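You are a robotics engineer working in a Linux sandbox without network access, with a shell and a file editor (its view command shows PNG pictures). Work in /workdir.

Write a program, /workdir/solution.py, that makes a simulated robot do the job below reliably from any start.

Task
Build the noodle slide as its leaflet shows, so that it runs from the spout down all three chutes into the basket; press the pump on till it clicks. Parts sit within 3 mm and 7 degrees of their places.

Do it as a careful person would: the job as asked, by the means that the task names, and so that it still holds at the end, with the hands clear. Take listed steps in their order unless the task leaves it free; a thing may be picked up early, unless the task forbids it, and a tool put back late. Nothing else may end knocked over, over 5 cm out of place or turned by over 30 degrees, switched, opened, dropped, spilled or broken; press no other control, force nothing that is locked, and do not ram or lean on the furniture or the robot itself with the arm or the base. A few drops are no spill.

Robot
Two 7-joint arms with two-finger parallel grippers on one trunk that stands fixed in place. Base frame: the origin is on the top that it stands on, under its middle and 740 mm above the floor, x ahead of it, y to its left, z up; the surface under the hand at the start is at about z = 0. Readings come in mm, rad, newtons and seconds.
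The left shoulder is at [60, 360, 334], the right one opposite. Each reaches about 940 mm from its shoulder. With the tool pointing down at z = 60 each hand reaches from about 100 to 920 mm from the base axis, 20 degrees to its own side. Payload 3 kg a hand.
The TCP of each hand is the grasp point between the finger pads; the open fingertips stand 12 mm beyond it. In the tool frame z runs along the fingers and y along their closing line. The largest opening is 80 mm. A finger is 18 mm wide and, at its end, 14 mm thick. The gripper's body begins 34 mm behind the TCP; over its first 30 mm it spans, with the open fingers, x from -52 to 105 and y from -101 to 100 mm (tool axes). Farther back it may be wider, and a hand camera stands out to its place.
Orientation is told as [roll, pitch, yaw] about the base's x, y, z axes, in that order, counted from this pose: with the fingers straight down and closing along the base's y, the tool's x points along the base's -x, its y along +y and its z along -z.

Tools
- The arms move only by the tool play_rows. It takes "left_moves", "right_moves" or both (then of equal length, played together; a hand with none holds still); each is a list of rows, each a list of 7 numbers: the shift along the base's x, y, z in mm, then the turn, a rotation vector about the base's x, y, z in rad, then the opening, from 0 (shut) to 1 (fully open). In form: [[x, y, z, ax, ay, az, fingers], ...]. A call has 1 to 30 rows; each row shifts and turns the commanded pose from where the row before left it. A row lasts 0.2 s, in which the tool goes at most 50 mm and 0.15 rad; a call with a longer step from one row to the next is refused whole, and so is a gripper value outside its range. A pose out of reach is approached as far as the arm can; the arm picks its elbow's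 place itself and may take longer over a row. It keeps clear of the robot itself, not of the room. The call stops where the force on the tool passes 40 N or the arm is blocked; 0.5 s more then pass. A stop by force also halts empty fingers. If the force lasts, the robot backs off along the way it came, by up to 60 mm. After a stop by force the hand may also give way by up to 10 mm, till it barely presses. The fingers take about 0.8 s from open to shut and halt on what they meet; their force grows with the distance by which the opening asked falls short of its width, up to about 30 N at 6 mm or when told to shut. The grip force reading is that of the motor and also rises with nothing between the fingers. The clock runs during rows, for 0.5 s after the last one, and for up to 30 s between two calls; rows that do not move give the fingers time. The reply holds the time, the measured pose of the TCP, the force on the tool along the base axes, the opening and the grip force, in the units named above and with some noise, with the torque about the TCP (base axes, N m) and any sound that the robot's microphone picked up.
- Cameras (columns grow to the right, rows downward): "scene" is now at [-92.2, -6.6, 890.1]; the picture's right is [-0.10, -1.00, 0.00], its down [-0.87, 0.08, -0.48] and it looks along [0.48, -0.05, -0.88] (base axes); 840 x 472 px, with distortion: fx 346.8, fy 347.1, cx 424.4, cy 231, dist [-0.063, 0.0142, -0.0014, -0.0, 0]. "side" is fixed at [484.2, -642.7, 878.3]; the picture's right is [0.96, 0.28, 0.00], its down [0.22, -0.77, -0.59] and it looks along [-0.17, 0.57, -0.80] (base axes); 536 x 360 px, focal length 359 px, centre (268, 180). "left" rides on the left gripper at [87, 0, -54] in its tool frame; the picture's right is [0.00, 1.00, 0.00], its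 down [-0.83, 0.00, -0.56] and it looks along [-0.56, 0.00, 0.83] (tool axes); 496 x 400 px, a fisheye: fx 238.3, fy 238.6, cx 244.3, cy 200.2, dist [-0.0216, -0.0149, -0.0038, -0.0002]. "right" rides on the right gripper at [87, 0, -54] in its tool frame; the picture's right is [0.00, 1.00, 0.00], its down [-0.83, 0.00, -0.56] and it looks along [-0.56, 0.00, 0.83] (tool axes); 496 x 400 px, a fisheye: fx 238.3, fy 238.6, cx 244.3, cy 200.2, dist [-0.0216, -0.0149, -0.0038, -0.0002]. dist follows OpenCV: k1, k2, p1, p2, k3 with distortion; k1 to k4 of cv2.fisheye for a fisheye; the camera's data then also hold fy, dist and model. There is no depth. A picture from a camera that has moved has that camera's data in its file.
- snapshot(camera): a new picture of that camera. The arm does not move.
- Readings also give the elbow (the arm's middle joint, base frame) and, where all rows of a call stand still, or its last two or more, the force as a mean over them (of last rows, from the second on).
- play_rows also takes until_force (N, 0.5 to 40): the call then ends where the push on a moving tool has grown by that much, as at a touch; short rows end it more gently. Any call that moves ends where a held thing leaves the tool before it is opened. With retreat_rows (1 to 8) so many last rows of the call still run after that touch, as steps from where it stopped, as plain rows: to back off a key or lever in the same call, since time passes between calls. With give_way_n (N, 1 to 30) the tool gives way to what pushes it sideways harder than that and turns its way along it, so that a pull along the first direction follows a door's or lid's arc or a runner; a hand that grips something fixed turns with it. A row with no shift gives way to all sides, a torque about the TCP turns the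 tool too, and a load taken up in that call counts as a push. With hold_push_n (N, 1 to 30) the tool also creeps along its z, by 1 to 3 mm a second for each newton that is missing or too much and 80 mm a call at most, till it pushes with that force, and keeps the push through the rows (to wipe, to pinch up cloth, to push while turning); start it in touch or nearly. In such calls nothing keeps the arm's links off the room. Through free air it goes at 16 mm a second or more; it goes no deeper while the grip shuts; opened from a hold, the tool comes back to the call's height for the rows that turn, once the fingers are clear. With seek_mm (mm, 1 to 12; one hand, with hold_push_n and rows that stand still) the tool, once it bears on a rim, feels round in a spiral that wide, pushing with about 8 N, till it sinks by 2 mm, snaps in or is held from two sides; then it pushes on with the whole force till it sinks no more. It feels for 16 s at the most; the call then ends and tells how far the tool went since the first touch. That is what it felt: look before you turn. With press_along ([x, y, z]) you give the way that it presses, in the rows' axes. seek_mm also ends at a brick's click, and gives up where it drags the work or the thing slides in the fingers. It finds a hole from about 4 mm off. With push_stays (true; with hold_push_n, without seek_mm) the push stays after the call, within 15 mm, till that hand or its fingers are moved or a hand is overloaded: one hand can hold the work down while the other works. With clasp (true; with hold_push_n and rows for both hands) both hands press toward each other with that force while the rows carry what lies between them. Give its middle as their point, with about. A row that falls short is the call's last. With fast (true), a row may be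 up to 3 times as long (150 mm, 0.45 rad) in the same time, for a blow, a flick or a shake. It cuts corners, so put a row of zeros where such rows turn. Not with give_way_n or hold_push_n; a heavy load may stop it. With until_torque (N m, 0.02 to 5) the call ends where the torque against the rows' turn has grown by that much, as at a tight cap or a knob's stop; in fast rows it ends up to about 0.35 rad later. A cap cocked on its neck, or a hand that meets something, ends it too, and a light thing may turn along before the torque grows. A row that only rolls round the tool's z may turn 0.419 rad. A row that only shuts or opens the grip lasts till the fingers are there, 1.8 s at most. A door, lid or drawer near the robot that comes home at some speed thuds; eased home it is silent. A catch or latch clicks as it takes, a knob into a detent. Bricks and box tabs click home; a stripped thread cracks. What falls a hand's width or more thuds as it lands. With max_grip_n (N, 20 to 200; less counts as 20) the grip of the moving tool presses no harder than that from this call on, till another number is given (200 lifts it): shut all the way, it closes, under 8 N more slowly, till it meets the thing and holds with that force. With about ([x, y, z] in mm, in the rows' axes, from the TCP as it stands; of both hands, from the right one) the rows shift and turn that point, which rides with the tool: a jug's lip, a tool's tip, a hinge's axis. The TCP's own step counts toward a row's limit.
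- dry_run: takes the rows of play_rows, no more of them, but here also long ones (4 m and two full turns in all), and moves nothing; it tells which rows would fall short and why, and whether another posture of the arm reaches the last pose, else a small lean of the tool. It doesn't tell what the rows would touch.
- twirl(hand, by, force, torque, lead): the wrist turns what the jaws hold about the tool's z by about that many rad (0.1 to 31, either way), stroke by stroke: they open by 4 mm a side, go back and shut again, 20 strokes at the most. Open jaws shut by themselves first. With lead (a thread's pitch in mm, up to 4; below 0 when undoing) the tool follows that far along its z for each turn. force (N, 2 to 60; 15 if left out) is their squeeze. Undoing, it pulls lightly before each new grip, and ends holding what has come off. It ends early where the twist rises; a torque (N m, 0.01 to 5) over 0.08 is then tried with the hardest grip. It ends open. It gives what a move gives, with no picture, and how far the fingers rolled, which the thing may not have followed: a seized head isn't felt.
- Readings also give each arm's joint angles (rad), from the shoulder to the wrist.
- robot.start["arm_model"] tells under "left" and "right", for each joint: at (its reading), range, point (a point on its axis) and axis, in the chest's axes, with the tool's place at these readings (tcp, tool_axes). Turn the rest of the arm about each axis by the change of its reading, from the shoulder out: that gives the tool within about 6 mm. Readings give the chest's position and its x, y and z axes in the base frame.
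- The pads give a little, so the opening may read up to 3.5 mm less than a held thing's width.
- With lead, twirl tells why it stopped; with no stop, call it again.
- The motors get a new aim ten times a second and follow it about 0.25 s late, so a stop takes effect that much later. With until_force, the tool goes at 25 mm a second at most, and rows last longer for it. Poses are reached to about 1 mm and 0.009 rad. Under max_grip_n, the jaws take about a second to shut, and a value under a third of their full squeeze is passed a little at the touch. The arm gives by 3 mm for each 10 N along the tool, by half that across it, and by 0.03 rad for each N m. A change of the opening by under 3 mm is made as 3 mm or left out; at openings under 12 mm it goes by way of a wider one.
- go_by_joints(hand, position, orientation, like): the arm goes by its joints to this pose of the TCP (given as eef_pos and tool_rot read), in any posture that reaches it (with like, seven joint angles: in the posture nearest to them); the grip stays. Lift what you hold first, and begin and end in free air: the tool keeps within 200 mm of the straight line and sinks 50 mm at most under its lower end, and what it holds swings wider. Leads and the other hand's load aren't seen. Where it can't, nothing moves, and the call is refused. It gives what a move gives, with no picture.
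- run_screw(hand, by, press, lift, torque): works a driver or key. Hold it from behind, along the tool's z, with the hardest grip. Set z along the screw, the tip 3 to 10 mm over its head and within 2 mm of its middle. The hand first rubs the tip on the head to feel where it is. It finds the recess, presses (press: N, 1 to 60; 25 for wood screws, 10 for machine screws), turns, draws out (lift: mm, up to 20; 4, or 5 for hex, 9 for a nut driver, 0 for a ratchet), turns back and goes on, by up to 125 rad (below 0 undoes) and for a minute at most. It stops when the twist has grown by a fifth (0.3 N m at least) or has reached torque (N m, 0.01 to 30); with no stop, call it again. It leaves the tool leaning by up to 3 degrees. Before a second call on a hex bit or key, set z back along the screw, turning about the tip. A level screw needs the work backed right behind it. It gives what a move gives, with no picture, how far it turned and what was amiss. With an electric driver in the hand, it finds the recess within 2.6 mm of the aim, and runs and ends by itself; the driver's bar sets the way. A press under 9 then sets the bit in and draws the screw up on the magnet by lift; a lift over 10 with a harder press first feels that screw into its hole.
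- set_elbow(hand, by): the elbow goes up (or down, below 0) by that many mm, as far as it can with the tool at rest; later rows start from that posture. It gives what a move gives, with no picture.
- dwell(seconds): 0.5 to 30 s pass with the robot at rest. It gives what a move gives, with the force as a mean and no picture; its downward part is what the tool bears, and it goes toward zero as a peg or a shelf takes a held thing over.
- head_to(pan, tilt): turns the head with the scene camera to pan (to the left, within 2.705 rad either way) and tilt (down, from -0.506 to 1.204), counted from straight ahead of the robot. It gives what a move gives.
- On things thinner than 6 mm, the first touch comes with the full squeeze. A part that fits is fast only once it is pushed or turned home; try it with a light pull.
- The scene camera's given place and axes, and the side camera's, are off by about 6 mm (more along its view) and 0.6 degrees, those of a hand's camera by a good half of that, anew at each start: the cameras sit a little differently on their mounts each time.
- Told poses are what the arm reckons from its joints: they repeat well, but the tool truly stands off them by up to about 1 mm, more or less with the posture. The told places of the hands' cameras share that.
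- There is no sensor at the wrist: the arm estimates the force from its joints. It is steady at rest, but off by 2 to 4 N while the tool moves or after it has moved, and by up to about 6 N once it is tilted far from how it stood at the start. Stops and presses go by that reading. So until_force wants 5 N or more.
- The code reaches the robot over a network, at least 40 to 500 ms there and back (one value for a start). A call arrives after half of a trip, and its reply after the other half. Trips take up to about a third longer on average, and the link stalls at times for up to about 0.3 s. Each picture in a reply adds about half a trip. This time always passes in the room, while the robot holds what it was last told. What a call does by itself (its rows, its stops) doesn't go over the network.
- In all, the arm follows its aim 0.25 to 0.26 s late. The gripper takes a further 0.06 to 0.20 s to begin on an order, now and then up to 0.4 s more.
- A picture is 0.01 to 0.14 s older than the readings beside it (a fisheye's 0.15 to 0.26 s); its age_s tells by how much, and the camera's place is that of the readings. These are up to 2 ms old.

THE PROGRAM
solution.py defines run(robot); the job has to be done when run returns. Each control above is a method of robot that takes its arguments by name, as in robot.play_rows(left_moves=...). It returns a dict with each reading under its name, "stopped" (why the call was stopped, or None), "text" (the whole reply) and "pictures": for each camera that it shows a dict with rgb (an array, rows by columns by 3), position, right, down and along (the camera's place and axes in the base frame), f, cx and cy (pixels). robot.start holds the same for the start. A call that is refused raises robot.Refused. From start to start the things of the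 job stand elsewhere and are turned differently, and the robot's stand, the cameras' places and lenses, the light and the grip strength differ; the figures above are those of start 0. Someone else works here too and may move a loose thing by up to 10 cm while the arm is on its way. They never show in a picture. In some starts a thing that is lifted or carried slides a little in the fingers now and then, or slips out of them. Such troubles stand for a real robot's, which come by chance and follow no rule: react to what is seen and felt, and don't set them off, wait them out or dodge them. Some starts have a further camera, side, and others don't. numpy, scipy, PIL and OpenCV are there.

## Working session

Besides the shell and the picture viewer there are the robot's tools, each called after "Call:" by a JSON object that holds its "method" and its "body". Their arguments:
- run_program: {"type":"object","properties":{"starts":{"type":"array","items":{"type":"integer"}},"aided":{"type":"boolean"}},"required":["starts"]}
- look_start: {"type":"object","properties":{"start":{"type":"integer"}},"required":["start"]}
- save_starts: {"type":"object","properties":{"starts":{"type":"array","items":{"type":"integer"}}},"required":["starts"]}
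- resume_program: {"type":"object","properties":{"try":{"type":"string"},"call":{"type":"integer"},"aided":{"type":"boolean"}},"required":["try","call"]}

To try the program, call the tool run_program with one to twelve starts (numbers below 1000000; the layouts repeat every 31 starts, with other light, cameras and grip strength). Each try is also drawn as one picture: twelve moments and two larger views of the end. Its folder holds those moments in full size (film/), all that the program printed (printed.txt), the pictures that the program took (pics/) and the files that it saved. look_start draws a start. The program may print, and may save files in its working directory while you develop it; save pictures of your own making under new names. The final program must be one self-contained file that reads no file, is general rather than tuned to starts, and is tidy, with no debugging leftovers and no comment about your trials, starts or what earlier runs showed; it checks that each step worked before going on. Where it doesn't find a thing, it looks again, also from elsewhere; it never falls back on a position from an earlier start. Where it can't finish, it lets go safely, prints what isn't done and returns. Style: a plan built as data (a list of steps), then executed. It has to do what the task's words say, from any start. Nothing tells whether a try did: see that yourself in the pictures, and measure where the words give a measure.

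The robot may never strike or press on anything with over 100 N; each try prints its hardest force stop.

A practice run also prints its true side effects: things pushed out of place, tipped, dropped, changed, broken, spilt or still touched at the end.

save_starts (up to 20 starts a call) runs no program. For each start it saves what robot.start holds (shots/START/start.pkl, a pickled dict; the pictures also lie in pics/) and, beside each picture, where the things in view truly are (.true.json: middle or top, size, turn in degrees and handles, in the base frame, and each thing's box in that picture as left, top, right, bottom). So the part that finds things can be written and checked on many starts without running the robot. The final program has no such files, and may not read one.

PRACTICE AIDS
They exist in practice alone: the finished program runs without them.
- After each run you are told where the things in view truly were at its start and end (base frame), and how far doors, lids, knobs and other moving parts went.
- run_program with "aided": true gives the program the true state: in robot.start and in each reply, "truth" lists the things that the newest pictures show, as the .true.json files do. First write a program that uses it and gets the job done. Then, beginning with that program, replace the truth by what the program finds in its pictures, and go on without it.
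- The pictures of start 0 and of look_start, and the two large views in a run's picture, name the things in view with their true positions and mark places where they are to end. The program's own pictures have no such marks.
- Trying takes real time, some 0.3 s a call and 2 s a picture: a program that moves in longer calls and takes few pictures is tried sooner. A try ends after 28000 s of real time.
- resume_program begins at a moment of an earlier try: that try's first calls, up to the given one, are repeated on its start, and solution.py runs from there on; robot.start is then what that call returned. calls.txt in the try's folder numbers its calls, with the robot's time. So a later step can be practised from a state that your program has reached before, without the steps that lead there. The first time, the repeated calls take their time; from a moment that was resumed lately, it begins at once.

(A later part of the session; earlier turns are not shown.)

```bash
cd /workdir && cat src/k_work.py; cat build.py sub.py res.sh dev.py rp.py t13.py
```

```text
# ---------------------------------------------------------------------------
# Taking, passing and fitting parts
# ---------------------------------------------------------------------------

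TWISTS = (0, 6, -6, 13, -13, 21, -21)       # degrees to try where a socket does not go onto its peg
PUSHES = (12, 18, 25, 32, 39, 40)           # newtons to try till a part clicks


class Builder:
    def __init__(self, shop):
        self.shop, self.rig = shop, shop.rig
        self.inspected = False

    def travel(self, hand, goal, q):
        if not self.shop.travel(hand, goal, q):
            raise Trouble(f"the {hand} hand finds no clear way")

    def back_off(self, hand, grasp):
        """Opens the fingers and draws the hand back along them."""
        self.rig.fingers(hand, max(grasp.opening, self.rig.width(hand) + 4 * (self.rig.asked[hand] == 0)))
        self.rig.slide(hand, backed(self.rig.tool(hand), STAND_OFF), 10)

    # Taking

    def choose(self, step):
        """The part that is easiest to get to the step's place, and how to take it."""
        shop = self.shop
        parts = sorted((part for part in shop.loose if part.kind is step.kind),
                       key=lambda part: (tilt_of(part.pose) // 10, np.linalg.norm(part.middle - shop.basin.middle)))
        seats = shop.seats(step)
        direct = [Planner(shop, part, part.pose, seats) for part in parts]
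        by_a_stop = [Planner(shop, part, part.pose, shop.spots(part, part.pose), seats) for part in parts]
        for effort, planner in (*itertools.product(EFFORTS, direct), *itertools.product(ASIDE, by_a_stop)):
            pick = planner.best_pick(effort)
            if pick:
                note("effort", "a" if planner.goal else EFFORTS.index(effort)) if effort is not EFFORTS[0] else None  #DEV
                return planner.part, pick
        raise Trouble(f"no {step.kind.name} can be taken" if parts else f"no {step.kind.name} is to be seen")

    def grip(self, hand, part, grasp):
        """Goes in from the stand-off and shuts the fingers on the part."""
        tool = part.pose @ grasp.tool
        self.rig.slide(hand, backed(tool, STAND_OFF - 10))
        stopped = self.rig.slide(hand, tool, 5, until_force=10)
        if not stopped and gap_between(self.rig.tool(hand), tool)[0] < 4:
            self.rig.fingers(hand, 0)
        note("   gripped", part.kind.name, self.rig.width(hand), inv(tool) @ self.rig.tool(hand), self.rig.force(hand))  #DEV
        if self.rig.asked[hand] or abs(self.rig.width(hand) - grasp.width + 1) > 3.5:
            self.shop.failed.append(tool)
            self.back_off(hand, grasp)
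            raise Trouble(f"the fingers did not get hold of the {part.kind.name}")
        return replace(grasp, tool=inv(part.pose) @ self.rig.tool(hand))

    def take(self, step):
        shop, rig = self.shop, self.rig
        part, pick = self.choose(step)
        for _ in range(3):
            hand, before = pick.hand, part.pose
            note("pick", hand, part.pose, part.pose @ pick.grasp.tool, pick.grasp.lean)  #DEV
            shop.rest(OTHER[hand])
            rig.fingers(hand, pick.grasp.opening)
            shop.failed.append(part.pose @ pick.grasp.tool)
            self.travel(hand, backed(part.pose @ pick.grasp.tool, STAND_OFF), pick.q)
            shop.failed.pop()
            shop.sight_loose(part, rig.look(hand))
            grasp = kept_still(part.kind, pick.grasp, before, part.pose)
            if abs(wrap(yaw_of(inv(before) @ part.pose), 90)) < 6 or not part.kind.top:
                break
            part, pick = self.choose(step)
        else:
            raise Trouble(f"the {part.kind.name}'s peg is not seen clearly")
        grasp = self.grip(hand, part, grasp)
        shop.loose.remove(part)
        shop.hold = Hold(hand, part, grasp, part.pose)
        rig.slide(hand, raised(rig.tool(hand), LIFT), 5, until_force=15)
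        self.check_hold()

    def check_hold(self):
        hold = self.shop.hold
        if not self.shop.is_held():
            raise Trouble(f"the {hold.part.kind.name} has slipped out of the fingers")
        view = self.rig.look(hold.hand)
        if not self.shop.sight_held(view):
            raise Trouble(f"the {hold.part.kind.name} is not in the fingers as it should be")
        return view

    # Carrying

    def hand_over(self, plan):
        shop, rig, hold = self.shop, self.rig, self.shop.hold
        giver, taker, part, given = hold.hand, plan.taker.hand, hold.part, hold.grasp
        note("hand over", plan.meeting @ hold.grasp.tool, plan.meeting @ plan.taker.grasp.tool)  #DEV
        self.travel(giver, plan.meeting @ given.tool, plan.giver_q)
        rig.fingers(taker, plan.taker.grasp.opening)
        self.travel(taker, backed(plan.meeting @ plan.taker.grasp.tool, STAND_OFF), plan.taker.q)
        before = rig.tool(giver) @ inv(given.tool)
        if not (shop.is_held() and shop.sight_held(rig.look(giver), rig.look(taker))):
            raise Trouble(f"the {part.kind.name} is not in the fingers as it should be")
        grasp = kept_still(part.kind, plan.taker.grasp, before, part.pose)
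        if gap_between(part.pose @ grasp.tool, plan.meeting @ plan.taker.grasp.tool)[1] > 6 or np.linalg.norm(
                part.middle - apply(before, part.kind.mesh.middle)) > 3:
            raise Trouble(f"the {part.kind.name} has slid in the fingers")
        hold.grasp, hold.hand = self.grip(taker, part, grasp), taker
        self.back_off(giver, given)
        shop.withdraw(giver)
        self.check_hold()

    def find_socket(self):
        """Shows the held part's foot to the other hand's camera, to learn how its socket is turned."""
        shop, hold = self.shop, self.shop.hold
        hand, viewer, side = hold.hand, OTHER[hold.hand], SIDE[hold.hand]
        for x, lean in ((430, 30), (360, 15), (480, 40)):
            room, stance = shop.room(hand), shop.stance(hand)
            shown = shift(x, np.clip(shop.middle, -100, 100) + 60 * side, 330) @ turn(X, -lean * side)
            tools = [shown @ turn(Z, yaw) @ hold.grasp.tool for yaw in range(0, 360, 45)]
            options = [(cost, tool, q) for tool in tools for cost, q in room.postures(tool, stance.opening, stance.q)[:1]]
            if any(shop.travel(hand, tool, q) for _, tool, q in sorted(options, key=lambda entry: entry[0])):
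                views = shop.look_at(viewer, place_of(shown), 150, 65 * side, -25)
                seen = views and shop.sight_held(self.rig.look(hand), *views)
                shop.withdraw(viewer)
                note("   socket", seen and settle_peg(Thing(hold.part.kind, hold.part.pose), views, []))  #DEV
                if seen and settle_peg(Thing(hold.part.kind, hold.part.pose), views, []) > CONVINCING:
                    return
        raise Trouble(f"the {hold.part.kind.name}'s socket is not to be seen")

    def bring(self, seats, efforts=EFFORTS, goal=(), socket_hidden=False):
        """Gets the held part over one of the seats. Tells which, or None if it finds no way."""
        shop, hold = self.shop, self.shop.hold
        shop.rest(OTHER[hold.hand])
        for _ in range(5):
            planner = Planner(shop, hold.part, hold.part.pose, seats, goal)
            plan = planner.onward(shop.stance(hold.hand), hold.grasp, efforts)
            if plan is None:
                break
            if isinstance(plan, HandOver):
                self.hand_over(plan)
            elif socket_hidden:
                self.find_socket()
                socket_hidden = False
            else:
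                note("deliver", hold.hand, plan.seat @ hold.grasp.tool)  #DEV
                self.travel(hold.hand, raised(plan.seat @ hold.grasp.tool, HOVER), plan.q)
                return plan.seat
        return None

    # Setting down

    def nearest_seat(self, step, pose):
        return min(self.shop.seats(step), key=lambda seat: gap_between(seat, pose)[1])

    def lower(self, seat, beyond=1.0):
        """Lets the held part down till it bears. Tells how high over the seat that is."""
        hold, rig = self.shop.hold, self.rig
        hand, tool = hold.hand, seat @ hold.grasp.tool
        above = raised(tool, PEG_LENGTH + 3)
        if rig.slide(hand, above, 8):
            raise Trouble(f"the {hold.part.kind.name} did not get over its place")
        rig.settle(hand, above)
        rig.slide(hand, raised(rig.tool(hand), -PEG_LENGTH - 3 - beyond), 1.5, until_force=7)
        note("   lowered", step_between(tool, rig.tool(hand)) * [1, 1, 1, 57, 57, 57], rig.force(hand))  #DEV
        return rig.tool(hand)[2, 3] - tool[2, 3]

    def slip_on(self, step, seat):
        """Sets the part on its peg. Where it sticks at the tip, slackens the fingers to let it slide home."""
        shop, rig, hold = self.shop, self.rig, self.shop.hold
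        hand, part = hold.hand, hold.part
        for twist in TWISTS:
            shop.sight_basin(self.check_hold())
            seat = self.nearest_seat(step, seat)
            if gap_between(seat, part.pose)[1] > 30 or tilt_of(part.pose) > 8:
                raise Trouble(f"the {part.kind.name} has slid in the fingers")
            if self.lower(seat @ turn(Z, twist)) < 3:
                return seat
            rig.fingers(hand, hold.grasp.width + 5)
            seen = shop.sight_placed(part, seat @ turn(Z, twist), rig.look(hand))
            if seen and part.pose[2, 3] - seat[2, 3] < 7:
                return seat
            rig.fingers(hand, 0)
            rig.slide(hand, raised(rig.tool(hand), HOVER - PEG_LENGTH), 4)
        raise Trouble(f"the {part.kind.name} does not go onto its peg")

    def leave(self, step, seat):
        """Lets go, and checks that the part is in its place."""
        shop, hold = self.shop, self.shop.hold
        part, shop.hold = hold.part, None
        self.back_off(hold.hand, hold.grasp)
        view = self.rig.look(hold.hand)
        part.pose = seat
        shop.stacks[step.site].append(part)
        shop.follow_basin([view])
        seat = part.pose
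        seen = shop.sight_placed(part, seat, view)
        if not seen or part.pose[2, 3] - seat[2, 3] > 5:
            part.views = [view]
            shop.loose += [shop.stacks[step.site].pop()]
            raise Trouble(f"the {part.kind.name} is not in its place")
        square = yaw_of(shop.basin.pose)
        yaw = square + wrap(yaw_of(part.pose) - square, 90 if part.kind.top else 360)
        part.pose = upright(*place_of(part.pose)[:2], seat[2, 3], yaw)

    def put_aside(self, goal=()):
        """Sets the held part down on a free spot, if possible one from where it can be got to the goal."""
        shop, hold = self.shop, self.shop.hold
        spots = shop.spots(hold.part, hold.source)
        spot = self.bring(spots, ASIDE, goal)
        if spot is None:
            spot = self.bring([*spots, hold.source])
        if spot is None:
            raise Trouble(f"no way is found to set down the {hold.part.kind.name}")
        note("aside", spot)  #DEV
        self.lower(spot, 12)
        shop.hold = None
        self.back_off(hold.hand, hold.grasp)
        shop.look_again(place_of(spot))

    # The kinds of step

    def fit(self, step):
        shop, self.inspected = self.shop, False
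        if shop.hold and (shop.hold.troubles > 2 or shop.hold.part.kind is not step.kind):
            self.put_aside()
        if not shop.hold:
            self.take(step)
        seat = self.bring(shop.seats(step), socket_hidden=step.kind.keyed and not step.kind.top)
        if seat is None:
            self.put_aside(shop.seats(step))
        else:
            self.leave(step, self.slip_on(step, seat))

    def press(self, step):
        """Presses on the part's peg with shut fingers, harder each time, till it clicks."""
        shop, rig = self.shop, self.rig
        part = shop.stacks[step.site][step.level]
        above = raised(part.pose, part.kind.top + PEG_LENGTH + 30)
        options = []
        for hand in SIDE:
            room, stance = shop.room(hand, other=shop.resting(OTHER[hand])), shop.stance(hand)
            for tool in (above @ turn(Z, yaw) @ FINGERS_DOWN for yaw in range(0, 360, 30)):
                if room.is_clear(stance, [tool], TIGHT):
                    options += [(cost, hand, tool, q) for cost, q in room.postures(tool, stance.opening, stance.q)[:1]]
        if not options:
            raise Trouble(f"no hand gets to the {part.kind.name}")
        _, hand, above, q = min(options, key=lambda entry: entry[0])
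        shop.rest(OTHER[hand])
        self.travel(hand, above, q)
        rig.fingers(hand, 0)
        rig.settle(hand, above)
        for push in PUSHES:
            if not part.clicked:
                heard = len(rig.sounds)
                rig.slide(hand, raised(above, -42), 3 if push == PUSHES[-1] else 1.5, until_force=push)
                note("   pressed", push, rig.tool(hand)[2, 3] - above[2, 3], rig.sounds[heard:])  #DEV
                part.clicked = clicks(rig.sounds[heard:])
        rig.slide(hand, raised(above, 30), 10)
        rig.fingers(hand, MAX_OPENING)
        if not part.clicked:
            raise Trouble(f"the {part.kind.name} has not clicked")

    def inspect(self, step):
        """Looks the whole slide over, so that what has come off it is fitted again."""
        self.shop.floor = FLOOR
        self.shop.take_stock(self.shop.look_around(self.shop.basin.middle + 90 * Z, 360, 3))
        self.inspected = True

    def is_done(self, step):
        if step.action == "inspect":
            return self.inspected
        parts = self.shop.stacks[step.site][step.level:]
        return bool(parts) and (step.action == "fit" or parts[0].clicked)

    def recover(self):
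        """Gets the hands clear after some trouble, and finds out how things now stand."""
        shop, rig, hold = self.shop, self.rig, self.shop.hold
        place = place_of(rig.tool(hold.hand if hold else rig.last_moved))
        if hold and not shop.is_held():
            shop.hold = None
            rig.call("dwell", seconds=3)
        if gap_between(*map(rig.tool, SIDE))[0] < 250:
            shop.withdraw(shop.free_hands[0])
        if shop.hold:
            hold.troubles += 1
            shop.withdraw(hold.hand)
            place = shop.basin.middle
        shop.look_again(place)


def clicks(sounds):
    return any(word in sound for sound in sounds for word in ("snap", "click"))
import glob,sys,re
src=''.join(open(f).read() for f in sorted(glob.glob('/workdir/src/[a-w]_*.py')))
if len(sys.argv)>1 and sys.argv[1]=='final':
    src=''.join(l for l in src.splitlines(True) if '#DEV' not in l)
else:
    src+=open('/workdir/devtail.py').read()
    if len(sys.argv)>1: src+=open(sys.argv[1]).read()
    else: src+="\n_run=run\ndef run(robot): dev_run(robot,_run)\n"
open('/workdir/solution.py','w').write(src)
compile(src,'solution.py','exec')
def sub(f,a,b,n=1):
    f=f if '.' in f else __import__('glob').glob(f'/workdir/src/{f}*.py')[0]
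    s=open(f).read()
    if s.count(a)<1 or (n and s.count(a)>1): print('!!! SUB FAILED',s.count(a),f,repr(a[:70]));return
    open(f,'w').write(s.replace(a,b))
def redef(f,start,end,new):
    """replaces from the text start up to (not including) the text end"""
    f=f if '.' in f else __import__('glob').glob(f'/workdir/src/{f}*.py')[0]
    s=open(f).read();i=s.find(start);j=s.find(end,i+1) if end else len(s)
    if i<0 or j<0: print('!!! REDEF FAILED',f,start,end);return
    open(f,'w').write(s[:i]+new+s[j:])
#!/bin/bash
# res.sh RUN CALL
echo "def run(robot): resume(robot,'$1',$2$3)" > e_res.py; python build.py e_res.py
import glob,time,sys
for f in sorted(glob.glob('/workdir/src/[a-w]_*.py')): exec(compile(open(f).read(),f,'exec'))
exec(open('/workdir/devtail.py').read())
import tools
from tools import save,grid,up,log,load,pickle
np.set_printoptions(precision=2,suppress=True,linewidth=200)
_S=load(0);ARMS={h:Arm(_S,h) for h in('left','right')}
def tool_of(s,h):
    T=shift(s[h+'_eef_pos']);T[:3,:3]=Rotation.from_euler('xyz',s[h+'_tool_rot']).as_matrix();return T@FINGERS_DOWN
class Fake:
    Refused=KeyError
    def __init__(s): s.start=_S
    def snapshot(s,camera): return {'pictures':{camera:s.pic}}
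def mkviews(L,mounts=None):
    rig=Rig(Fake());V=[]
    if mounts: rig.mounts=mounts
    for l in L:
        rig.state=l['state'];rig.robot.pic=l['pic'];v=rig.look(l['cam']);v.cam=l['cam'];v.tag=l['tag'];v.tool=rig.tool(v.cam) if v.cam in SIDE else None;V.append(v)
    return V,rig.mounts
def kind_of(name):
    if 'board' in name: return None
    for k in (LEAFLET,BASIN,*PARTS):
        if k.name in name: return k
def mstr(m): return step_between(np.eye(4),m)*[1,1,1,57.3,57.3,57.3]
def ref(s):
    th,M=pickle.load(open('/workdir/ref.pkl','rb'))[s];V,M=mkviews(tools.slog(s),M)
    return [Thing(KN[n],p) for n,p in th],V,M
class Sim:
    """kinematics only"""
    Refused=KeyError
    def __init__(s,start=None):
        s.start=dict(start or _S);s.q={h:np.array(s.start[h+'_joint angles']) for h in SIDE};s.w={h:80. for h in SIDE};s.stop={h:0 for h in SIDE}
        s.cmd={h:tool_of(s.start,h) for h in SIDE};s.n=0
    def reply(s):
        r={'stopped':None,'text':''};s.n+=1
        for h in SIDE:
            T=ARMS[h].tools(s.q[h])[0];r[h+'_eef_pos']=place_of(T);r[h+'_tool_rot']=Rotation.from_matrix((T@FINGERS_DOWN)[:3,:3]).as_euler('xyz')
            r[h+'_joint angles']=s.q[h];r[h+'_grip_width']=s.w[h];r[h+'_wrist_force']=[0,0,0]
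        return r
    def play_rows(s,**k):
        for h in SIDE:
            T=ARMS[h].tools(s.q[h])[0]
            for row in k.get(h+'_moves',[]):
                assert np.linalg.norm(row[:3])<=50 and np.linalg.norm(row[3:6])<=.15,row
                T=nudged(T,np.array(row[:6]));s.q[h]=ARMS[h].solve(s.q[h],T,8)[0][0];s.w[h]=max(row[6]*80,s.stop[h])
        return s.reply()
    def go_by_joints(s,hand,position,orientation,like):
        s.q[hand]=np.array(like);return s.reply()
    def head_to(s,**k): return s.reply()
    def dry_run(s,**k): return {}
def world(run,robot=None):
    if isinstance(run,int): th,M=pickle.load(open('/workdir/ref.pkl','rb'))[run]
    else: th,M=pickle.load(open(glob.glob(f'/workdir/runs/{run}*/world.pkl')[0],'rb'))
    shop=Shop(Rig(robot or Sim()));T=[Thing(KN[n],p) for n,p in th]
    shop.basin=[t for t in T if t.kind is BASIN][0];shop.loose=[t for t in T if t.kind is not BASIN]
    for c in shop.rig.mounts: shop.rig.mounts[c][:]=M[c]
    shop.floor=FLOOR
    if not robot:
        for h in SIDE: shop.rest(h)
    return shop
class Replay:
    def __init__(s,run):
        s.start,s.log,s.n0=(*pickle.load(open(glob.glob(f'/workdir/runs/{run}*/log.pkl')[0],'rb')),0)[:3];s.n=0;REC[0]=s
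    class Refused(Exception): pass
    def __getattr__(s,name):
        def call(**k):
            if s.n>=len(s.log): raise SystemExit('log ends')
            n,kk,r=s.log[s.n];s.n+=1
            if n!=name: raise SystemExit(f'diverged at {s.n}: {name} for {n}')
            if isinstance(r,str): raise s.Refused(r)
            return r
        return call
def logviews(run,mounts=None):
    """call number -> view"""
    R=Replay(run);rig=Rig(Fake());rig.state=dict(R.start);V={};REC[0]=None
    if mounts: rig.mounts=mounts
    for i,(n,k,rep) in enumerate(R.log,1+R.n0):
        if n=='snapshot':
            rig.robot.pic=rep['pictures'][k['camera']];V[i]=v=rig.look(k['camera']);v.cam=k['camera'];v.state=dict(rig.state);v.age=rig.robot.pic['age_s']
            v.tool=rig.tool(v.cam) if v.cam in SIDE else None
        elif not isinstance(rep,str) and n!='dry_run': rig.state.update(rep)
    return V
def state(run,n=None,sim=False):
    rig=Rig(Sim());shop=restore(rig,run,n)
    if sim:
        for h in SIDE: rig.robot.q[h]=np.array(shop.saved['state'][h+'_joint angles'])
        rig.state.update(rig.robot.reply())
    return shop
from t35 import *
def replay(run,n,upto,hook=None):
    """runs the present code on the log from the state at STEP n, till call upto"""
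    R=Replay(run);R.n=n-R.n0;R.log=R.log[:upto-R.n0]
    rig=Rig(R);shop=restore(rig,run,n);rig.state.update(shop.saved['state']);B=Builder(shop)
    try: carry_out(B)
    except SystemExit as e: print(e)
    return shop,B
from t15 import *
for r in eval(sys.argv[1]):
    shop=getworld(r);B=Builder(shop);line=str(r)
    for st in STEPS:
        if B.is_done(st): continue
        t0=time.process_time();NOTES.clear()
        try:
            part,pick=B.choose(st);e=NOTES[-1][-1] if NOTES else '0'
            if e!='0' or tilt_of(part.pose)>5: line+=' %s:%s%s'%(st.kind.name[:2],pick.hand[0],e)
        except Trouble as e:
            part=[p for p in shop.loose if p.kind is st.kind][0];line+=' %s%d:FAIL%s'%(st.kind.name[:2],STEPS.index(st),ps(part.pose))
        dt=time.process_time()-t0
        if dt>15: line+='(%s %.0fs)'%(st.kind.name[:2],dt)
        shop.loose.remove(part);part.pose=shop.seats(st)[0];shop.stacks[st.site].append(part)
    print(line,flush=True)
```

```bash
cd /workdir && cat devtail.py t15.py t37.py t35.py why.py u9.py; ls runs | tail -30; ls; cat tools.py
```

```text
import pickle, time, traceback, os
def ps(v):
    if isinstance(v,np.ndarray) and v.shape==(4,4):
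        if abs(v[2,2])>.9 and np.linalg.norm(v[:3,3])<25 and gap_between(np.eye(4),v)[1]<25:
            return '<%.1f %.1f %.1f|%.1f %.1f %.1f>'%tuple(step_between(np.eye(4),v)*[1,1,1,57.3,57.3,57.3])
        w=v@FINGERS_DOWN if v[2,2]<-.5 else v
        return '(%.1f %.1f %.1f y%.1f t%.1f)'%(*v[:3,3],yaw_of(w),tilt_of(w))
    if isinstance(v,np.ndarray): return str(v.round(1).tolist()).replace(',','')
    if isinstance(v,float): return '%.2f'%v
    return str(v)
NOTES=[];REC=[None]
def note(*a):
    line=('%d '%REC[0].n if REC[0] else '')+' '.join(ps(v) for v in a);NOTES.append(line)
    if VERBOSE: print(line)
VERBOSE=False
class Recorder:
    def __init__(s,robot,n=0): s.robot=robot;s.start=robot.start;s.Refused=robot.Refused;s.log=[];s.n=n;REC[0]=s
    def __getattr__(s,name):
        def call(**k):
            s.n+=1
            try: r=getattr(s.robot,name)(**k)
            except s.Refused as e:
                s.log.append((name,k,'REFUSED '+str(e)));note('REFUSED',name,e);raise
            s.log.append((name,k,dict(r)))
            if r.get('stopped') and name!='dry_run': note('   stop:',r['stopped'][:90])
            for key in r:
                if 'sound' in key or 'heard' in key: note('   sound:',key,r[key])
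            return r
        return call
def dev_run(robot,body):
    rec=Recorder(robot);t0=time.process_time()
    try: body(rec)
    except Exception: traceback.print_exc();NOTES.append(traceback.format_exc())
    print('calls',rec.n,'pics',sum(c[0]=='snapshot' for c in rec.log),'cpu %.0f'%(time.process_time()-t0),'clock',[c[2]['time'] for c in rec.log if 'time' in c[2] and not isinstance(c[2],str)][-1:])
    pickle.dump((STATES,RAW),open('states.pkl','wb'));pickle.dump((dict(robot.start),rec.log,rec.n-len(rec.log)),open('log.pkl','wb'));open('notes.txt','w').write('\n'.join(NOTES)+'\n')
def resumed(robot):
    S=pickle.load(open('/workdir/shots/0/start.pkl','rb'))
    robot.start={**S,**robot.start};return Rig(robot)
STATES={};RAW={};KN={k.name:k for k in (LEAFLET,BASIN,PAD,*PARTS)}
def dump(shop):
    if not isinstance(shop.rig.robot,Recorder) or shop.hold: return
    def th(t):
        for v in t.views:
            if id(v) not in RAW:
                d={k:x for k,x in v.__dict__.items() if k not in('colours','mount')};d['rgb']=v.rgb.astype('u1');d['pads']=[]
                d['cam']=[c for c,m in shop.rig.mounts.items() if m is v.mount][0];RAW[id(v)]=d;KEEP.append(v)
        return t.kind.name,t.pose.copy(),[id(v) for v in t.views],t.clicked
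    STATES[REC[0].n]=dict(basin=th(shop.basin),loose=[th(t) for t in shop.loose],
        stacks={k:[th(t) for t in v] for k,v in shop.stacks.items()},mounts={k:m.copy() for k,m in shop.rig.mounts.items()},asked=dict(shop.rig.asked),state={k:v for k,v in shop.rig.state.items() if k!='pictures'})
KEEP=[]
def restore(rig,run,n=None):
    import glob
    S,raw=pickle.load(open(glob.glob(f'/workdir/runs/{run}*/states.pkl')[0],'rb'));S=S[n or min(S)];shop=Shop(rig);V={}
    for c in rig.mounts: rig.mounts[c][:]=S['mounts'][c]
    def view(i):
        if i not in V:
            v=V[i]=View.__new__(View);v.__dict__.update(raw[i]);v.rgb=v.rgb.astype('f4');v.colours=colour_maps(v.rgb);v.mount=rig.mounts[v.cam]
        return V[i]
    def th(t): return Thing(KN[t[0]],t[1],[view(i) for i in t[2]],(*t,True)[3])
    shop.basin=th(S['basin']);shop.loose=[th(t) for t in S['loose']+S.get('scenery',[])]
    shop.stacks={k:[th(t) for t in v] for k,v in S['stacks'].items()};rig.asked=S['asked'];shop.floor=FLOOR;shop.saved=S
    return shop
def resume(robot,run,n,steps=None):
    def body(rec):
        rec.n=n;shop=restore(resumed(rec),run,n)
        B=Builder(shop);print('left',len(carry_out(B)));clear_hands(B)
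    dev_run(robot,body)
from dev import *
STEPS=[s for s in PLAN if s.action=='fit']
def getworld(r): return world(r) if isinstance(r,int) else state(*r.split(':')[:1],*map(int,r.split(':')[1:]),sim=True)
def upto(r,k):
    shop=getworld(r);B=Builder(shop)
    for st in STEPS[:k]:
        if B.is_done(st): continue
        part=min([p for p in shop.loose if p.kind is st.kind],key=lambda part: tilt_of(part.pose) // 10 * 1000 + np.linalg.norm(part.middle - shop.basin.middle))
        shop.loose.remove(part);part.pose=shop.seats(st)[0];shop.stacks[st.site].append(part)
    return shop,B,STEPS[k]
# offline survey on logged pictures
from dev import *
def surveyviews(run):
    if isinstance(run,int): V,M=mkviews(tools.slog(run));return V,M
    rig=Rig(Fake());V=logviews(run,rig.mounts);n=min(pickle.load(open(glob.glob(f'runs/{run}*/states.pkl')[0],'rb'))[0])
    return [v for k,v in V.items() if k<=n],rig.mounts
def offsurvey(run):
    V,M=surveyviews(run);shop=Shop(Rig(Sim()));shop.rig.mounts=M
    scene=[v for v in V if v.cam=='scene'][-1];views=[v for v in V if v.cam in SIDE]
    shop.basin=find(BASIN,[scene],[],(200,-300),(520,450),1)[0]
    shop.basin=best_fit(BASIN,[shop.basin.pose,shop.basin.pose@turn(Z,180)],views,[],(14,10,7,5))[1]
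    shop.calibrate(views,(12,9,7,5,4,3,2,2));shop.find_missing(views);shop.calibrate(views,(3,2,2))
    return shop,views
def compare(shop,s):
    T=tools.truth(s%31);out=[]
    for t in shop.loose:
        c=[np.array(x['centre']) for x in T if kind_of(x['name']) is t.kind];C=apply(t.pose,t.kind.mesh.corners);m=(C.min(0)+C.max(0))/2
        d=min([np.linalg.norm(x-m) for x in c] or [0]);L=likeness(t,t.views,shop.things(t))
        out.append('%s%s%.2f'%(t.kind.name[:2],'' if d<6 else '[off %.0f]'%d,L)+('' if tilt_of(t.pose)<1 else '/t%.0f'%tilt_of(t.pose)))
    return ' '.join(out)+' missing '+str([k.name for k in (LEAFLET,*PARTS) if shop.missing(k)])
if __name__=='__main__':
  for run,s in eval(sys.argv[1]):
    t0=time.process_time();shop,views=offsurvey(run);print(run,compare(shop,s),'%.0fs'%(time.process_time()-t0),flush=True)
from dev import *
def draw(v,things,scale=1):
    im=v.rgb.astype('u1').copy()
    im=up(im,scale) if scale!=1 else im
    for t in things:
        e=match_edges(v,t,[o for o in things if o is not t],2)
        if e is None: continue
        for p in v.pixels(e.points):
            cv2.circle(im,tuple(int(round((c+.5)*scale-.5)) for c in p),0,(255,0,255),-1)
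    return im
if __name__=='__main__':
    shop=state('018',49);print([(t.kind.name,ps(t.pose)) for t in shop.loose if t.kind in(LEAFLET,RISER)])
    V=logviews('018',shop.rig.mounts);V={k:v for k,v in V.items() if k<=49};print(list(V))
    r=[t for t in shop.loose if t.kind is RISER][0]
    vs=nearest_views(list(V.values()),r.middle,4)
    save('a.png',grid([draw(v,shop.things()) for v in vs],2))
from t15 import *
from why2 import gaps
def reasons(pl,hand,fine,show=0):
    C=collections.Counter();room=pl.rooms[hand];part=pl.part;n=0
    for grasp in grasps_of(pl.kind,part.pose,fine):
        tool=part.pose@grasp.tool;tilt=tilt_of(tool@FINGERS_DOWN)
        if tilt>=62: continue
        short=depth_in_floor(pl.kind,part.pose,grasp)/-tool[2,2]
        if short>=5: C['floor']+=1;continue
        grasp=replace(grasp,tool=backed(grasp.tool,short));tool=part.pose@grasp.tool;o=grasp.opening
        coming=[backed(tool,d) for d in (15,30,50,STAND_OFF)];going=[raised(tool,z) for z in (20,40,LIFT)]
        if not fits_round(pl.kind,grasp): C['self']+=1;continue
        if room.hand_gap(tool,o)<2: C['gap']+=1;continue
        if any(room.hand_gap(t,o)<2 for t in coming+going): C['gapway']+=1;continue
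        (Q,),(ok,)=room.arm.postures(tool)
        if not ok.any(): C['noIK']+=1;continue
        if not room.postures(tool,o,margin=0 if fine else 10):
            C['links']+=1;q=max(Q[ok],key=lambda q:min(room.arm.slack(q)*100-6,room.link_gap(q,[tool],o)))
            if n<show: n+=1;print('    ',ps(tool),'lean %.0f'%grasp.lean,q,'slack %.2f'%room.arm.slack(q),gaps(room,q,tool,o))
            continue
        p=pl.pick_by(hand,grasp,0 if fine else 10)
        if not p: C['follow']+=1;continue
        if not pl.can_get_to(p): C['ascent']+=1;continue
        C['ok lean%.0f'%(round(grasp.lean/15)*15)]+=1
    return dict(C)
if __name__=='__main__':
  for r,k in eval(sys.argv[1]):
    shop,B,st=upto(r,k)
    for part in [p for p in shop.loose if p.kind is st.kind]:
        pl=Planner(shop,part,part.pose,shop.seats(st));print(r,st,ps(part.pose),part.middle.round())
        for hand in SIDE: print('  ',hand,reasons(pl,hand,True,int(sys.argv[2]) if len(sys.argv)>2 else 0))
from rp import *
from why2 import gaps
import re
for run in ('020_start67','020_start58','020_start35','020_start42','020_start32','020_start44'):
    S,L,n0=pickle.load(open(f'runs/{run}/log.pkl','rb'));shop=state(run)
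    for i,(n,k,r) in enumerate(L,1):
        if isinstance(r,str): continue
        for key in r:
            if 'out of reach' in key:
                h=key.split()[0];shop.rig.state.update(r);st=shop.stance(h);room=shop.room(h)
                print(run,i,h,r[key],ps(st.tool),st.q,ps(shop.rig.tool(OTHER[h])));print('     ',gaps(room,st.q,st.tool,st.opening))
004_start0
005_start30
006_start6
007_start30
008_start0
008_start14
008_start18
008_start21
008_start23
008_start24
008_start3
008_start9
009_start11
009_start5
010_start5
011_start5
012_start5
013_start11
014_start11
015_start11
016_start11
017_start11
018_start36
019_start5
020_start32
020_start35
020_start42
020_start44
020_start58
020_start67
build.py
cal2.pkl
dev.py
devtail.py
e_1.py
e_2.py
e_3.py
e_dry.py
e_res.py
e_survey.py
exp1.py
exp2.py
explib.py
gfit.py
lg.py
mounts.pkl
pics
pv.py
ref.pkl
res.sh
rp.py
runs
shapes_dev.py
shots
solution.py
src
src_old1
start0
sub.py
t1.py
t10.py
t11.py
t12.py
t13.py
t14.py
t15.py
t16.py
t17.py
t18.py
t19.py
t2.py
t20.py
t21.py
t22.py
t23.py
t24.py
t25.py
t26.py
t27.py
t28.py
t3.py
t30.py
t31.py
t32.py
t33.py
t34.py
t35.py
t36.py
t37.py
t38.py
t39.py
t4.py
t40.py
t41.py
t5.py
t6.py
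t7.py
t8.py
t9.py
tmp
tools.py
u1.py
u2.py
u3.py
u4.py
u5.py
u6.py
u7.py
u8.py
u9.py
why.py
why2.py
why3.py
import pickle, json, numpy as np, cv2, glob, os
def load(s): return pickle.load(open(f'/workdir/shots/{s}/start.pkl','rb'))
def truth(s):
    out={}
    for f in glob.glob(f'/workdir/shots/{s}/pics/*.true.json'):
        for t in json.load(open(f))['things']:
            out[(t['name'],tuple(t['centre']))]=t
    return sorted(out.values(),key=lambda t:t['name'])
def save(name,img): cv2.imwrite('/workdir/tmp/'+name,img[:,:,::-1] if img.ndim==3 else img)
def grid(ims,n):
    h=max(i.shape[0] for i in ims); w=max(i.shape[1] for i in ims)
    rows=(len(ims)+n-1)//n
    G=np.zeros((rows*h,n*w,3),np.uint8)
    for k,i in enumerate(ims):
        if i.ndim==2: i=np.dstack([i]*3)
        G[k//n*h:k//n*h+i.shape[0],k%n*w:k%n*w+i.shape[1]]=i
    return G
def up(i,f): return cv2.resize(i,None,fx=f,fy=f,interpolation=cv2.INTER_CUBIC)
from explib import rpy2R
def proj(P,W):
    W=np.asarray(W,float)-P['position']
    x=W@P['right'];y=W@P['down'];z=W@P['along'];k=P.get('dist',np.zeros(5))
    if P.get('model')=='fisheye':
        r=np.hypot(x,y)+1e-9;t=np.arctan2(r,z);t2=t*t
        s=t*(1+t2*(k[0]+t2*(k[1]+t2*(k[2]+t2*k[3]))))/r
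        a,b=x*s,y*s
    else:
        a=x/z;b=y/z;r2=a*a+b*b;s=1+r2*(k[0]+r2*(k[1]+r2*k[4]))
        a,b=a*s+2*k[2]*a*b+k[3]*(r2+2*a*a),b*s+k[2]*(r2+2*b*b)+2*k[3]*a*b
    return np.stack([a*P['f']+P['cx'],b*P.get('fy',P['f'])+P['cy']],-1)
def planeview(P,o,u,v,ur,vr,res=.5,step=20,gain=1):
    us=np.arange(ur[0],ur[1],res);vs=np.arange(vr[0],vr[1],res)
    W=o+us[None,:,None]*np.array(u)+vs[:,None,None]*np.array(v)
    m=proj(P,W).astype('f4');im=cv2.remap(P['rgb'],m[...,0],m[...,1],cv2.INTER_CUBIC)
    im=np.clip(im*float(gain),0,255).astype('u1')
    if step:
      ov=im.copy()
      for a in np.arange(np.ceil(ur[0]/step)*step,ur[1],step):
        c=int((a-ur[0])/res);cv2.line(ov,(c,0),(c,9999),(0,255,255),1);cv2.putText(im,str(int(a)),(c+1,10),0,.35,(255,255,0))
      for a in np.arange(np.ceil(vr[0]/step)*step,vr[1],step):
        c=int((a-vr[0])/res);cv2.line(ov,(0,c),(9999,c),(0,255,255),1);cv2.putText(im,str(int(a)),(1,c-1),0,.35,(255,255,0))
      im=cv2.addWeighted(im,.8,ov,.2,0)
    return im
def log(n): return pickle.load(open(glob.glob(f'/workdir/runs/{n:03d}_*')[0]+'/log.pkl','rb'))
def slog(s):
    f=glob.glob(f'/workdir/runs/008_start{s}/log.pkl') or glob.glob(f'/workdir/runs/00[67]_start{s}/log.pkl')
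    return pickle.load(open(f[0],'rb'))[:17]
SURVEYS=[0,3,6,9,14,18,21,23,24,30]
```

View /workdir/start0/pics/000_scene.png

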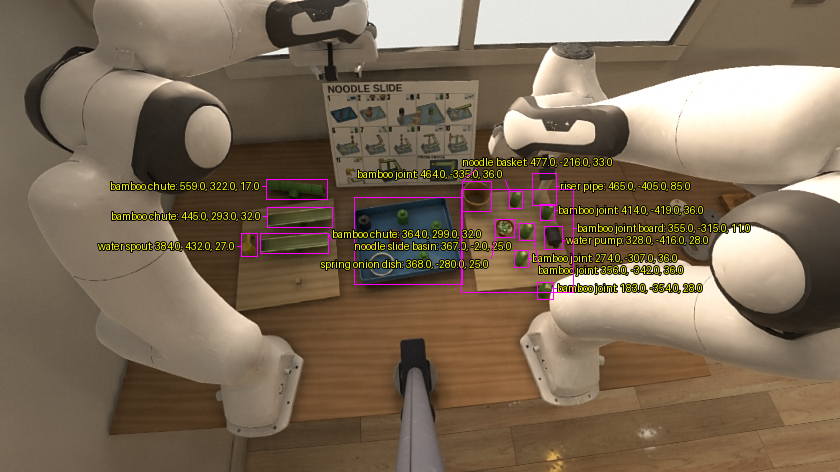

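```bash
cd /workdir && export OMP_NUM_THREADS=1 OPENBLAS_NUM_THREADS=1; for r in 020_start35 020_start42 020_start67; do echo == $r; grep -E "STEP|placed|lowered|TROUBLE" runs/$r/notes.txt | cut -c1-110 | awk '/STEP/{printf "\n%s %s %s:", $1,$3,$4; next} /lowered/{printf " L(%s)", $5; next} /placed/{printf " P(%s,%s)", $5,$8; next} {printf " T[%s %s %s %s]", $4,$5,$6,$7}' ; echo; done; cat why2.py | head -20; python u9.py
```

```text
== 020_start35

48 fit dish: L(-0.6) P(-2.2|-0.7,0.47)
71 fit basket: L(1.2) P(-1.1|0.4,0.27)
91 fit pump: T[pump is not where]
112 fit pump: T[right hand finds no]
136 fit pump: L(1.6) P(0.8|-0.2,0.33)
161 press pump:
171 fit joint: L(0.9) P(1.3|-0.1,0.35)
192 fit chute: L(-0.1) P(0.0|0.1,0.49)
213 fit joint: L(1.1) P(2.6|0.0,0.29)
235 fit joint: L(0.8) P(0.1|0.5,0.28)
250 fit chute: L(0.7) P(0.3|0.1,0.41)
269 fit joint: L(12.8) P(0.8|0.4,0.27) P(1.0|0.2,0.32)
289 fit joint: T[right hand finds no]
310 fit joint: L(0.8) P(0.6|0.1,0.31)
333 fit joint: L(1.1) P(0.7|0.1,0.26)
355 fit chute: L(0.9) P(0.3|-0.1,0.46)
373 fit riser: L(1.8) P(1.0|0.2,0.31)
390 fit spout: L(8.2) P(2.3|-1.2,0.32) P(-0.5|-0.6,0.36)
410 inspect basin:
== 020_start42

49 fit dish: L(-0.7) P(1.1|0.0,0.54)
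73 fit basket: L(0.4) P(-0.0|0.2,0.41)
93 fit pump: T[pump is not where]
110 fit pump: L(12.0) P(0.5|0.9,0.30) P(1.3|0.5,0.32)
130 press pump:
139 fit joint: L(0.7) P(0.2|-0.1,0.33)
160 fit chute: L(0.0) P(-0.0|0.5,0.54)
177 fit joint: L(0.8) P(0.8|0.4,0.30)
196 fit joint: L(0.6) P(0.9|-0.5,0.34)
215 fit chute: L(-0.2) P(-0.1|-0.0,0.46)
233 fit joint: L(12.1) P(0.2|-0.2,0.21) P(0.6|-0.4,0.30)
253 fit joint: L(12.1) P(0.2|-0.4,0.27) P(0.5|-0.4,0.33)
273 fit joint: L(0.8) P(2.8|0.2,0.31)
290 fit chute: L(-0.4) P(-0.2|-0.6,0.46)
308 fit riser: T[riser is not in]
332 fit riser: L(1.0) P(-0.0|0.0,0.34)
342 fit spout: T[right hand ended 210]
367 fit spout: T[spout can be taken]
377 fit spout: T[spout can be taken]
385 fit spout: T[spout can be taken]
395 fit spout: T[spout can be taken]
405 fit spout: T[spout can be taken]
415 fit spout: T[spout can be taken]
== 020_start67

49 fit dish: L(12.7) P(1.3|0.1,0.53) P(1.3|0.1,0.75)
72 fit basket: L(0.5) P(0.2|0.1,0.38)
93 fit pump: T[pump is not where]
109 fit pump: L(1.4) P(0.9|-0.1,0.30)
140 press pump:
151 fit joint: T[joint has slid in]
180 fit joint: L(0.5) P(1.1|-0.5,0.34)
191 fit chute: L(0.1) P(-0.1|0.2,0.51)
214 fit joint: L(0.6) P(0.5|0.4,0.33)
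235 fit joint: L(0.7) P(1.3|-0.1,0.28)
251 fit chute: L(-0.5) P(-0.3|-0.7,0.50)
270 fit joint: L(0.4) P(0.5|0.2,0.32)
286 fit joint: L(0.9) P(0.6|0.4,0.31)
302 fit joint: T[left hand ended 78]
319 fit joint: L(12.0) P(1.5|0.1,0.30) P(1.0|0.1,0.29)
339 fit chute: T[right hand ended 295]
366 fit chute: T[basin is not where]
390 fit chute: T[basin is not where]
406 fit chute: T[basin is not where]
422 fit chute: L(-2.8) L(0.5) P(-0.3|-1.2,0.46)
466 fit riser: L(1.4) P(0.6|0.1,0.30)
487 fit spout: T[way is found to] T[left hand does not] T[left hand does not] T[left hand does not] T[left hand does not] T[left hand does not] T[left hand ended 119]
533 fit spout: T[way is found to]
554 fit spout: L(8.8) P(-0.1|-0.9,0.12) T[spout has slid in]
579 fit spout: L(14.6) P(4.6|-0.2,0.10) T[spout has slipped out]
from t15 import *
def gaps(self,q,tool,opening):
    balls,radii=self.arm.balls(q),self.arm.ball_radius;moving=self.arm.ball_link>1;c,s=balls[:,moving],radii[moving];L=self.arm.ball_link
    d,i=self.tree.query(c,distance_upper_bound=200);d=d-s;k=np.unravel_index(d.argmin(),d.shape)
    out='cloud %.0f(l%d@%s) '%(d.min(),L[moving][k[1]],self.tree.data[min(i[k],len(self.tree.data)-1)].round())
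    out+='floor %.0f '%((c[...,2]-s).min()-self.floor)+'bnd %.0f '%min((c[...,:2]-s[:,None]-self.bounds[0]).min(),(self.bounds[1]-c[...,:2]-s[:,None]).min())
    D=(np.linalg.norm(c[:,:,None]-self.far_balls,axis=3)-s[:,None]-self.far_berth)[0];k=np.unravel_index(D.argmin(),D.shape);out+='far %.0f(l%d-f%d) '%(D.min(),L[moving][k[0]],L[k[1]])
    o=box_distances(apply(inv(tool),balls[0][self.near]),hand_boxes(opening))-self.arm.berth[self.near];out+='own %.0f(b%d) '%(o.min(),o.argmin())
    o=box_distances(apply(inv(tool),self.far_balls),hand_boxes(opening))-self.far_berth;out+='handfar %.0f(b%d) '%(o.min(),o.argmin())
    return out
if __name__=='__main__':
 for r,k in eval(sys.argv[1]):
  shop,B,st=upto(r,k)
  for part in [p for p in shop.loose if p.kind is st.kind]:
   pl=B.planner(part,st);print(ps(part.pose))
   for hand in SIDE:
    room,pose=pl.rooms[hand],part.pose;ground=np.clip(part.skin[:,2].min(),0,FLOOR)+2;n=0
    for grasp in grasps_of(part.kind,pose):
        tool=pose@grasp.tool;o=grasp.width+LEEWAY
        if tilt_of(tool@FINGERS_DOWN)>62: continue
020_start67 303 left row 15 (row 15: the arm would meet the other arm; short by 11.0 mm and 0.035 rad) (267.3 -329.9 190.5 y-38.6 t1.6) [ 0.88  0.74  0.52  1.45 -0.36  1.04  0.79] (380.0 -450.1 449.8 y-0.1 t0.1)
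      cloud 53(l5@[ 360. -349.  484.]) floor 274 bnd 242 far 76(l6-f1) own 472(b10) handfar 22(b4) 
020_start58 493 left row 13 (row 13: the arm would meet the other arm; short by 33.0 mm and 0.07 rad) (248.5 -310.6 133.3 y-156.1 t0.4) [ 0.68  0.87  0.79  1.57 -0.7   1.   -1.05] (379.6 -450.3 449.4 y0.0 t0.2)
      cloud 110(l5@[ 359. -349.  484.]) floor 216 bnd 259 far 47(l5-f1) own 449(b10) handfar 36(b8) 
```

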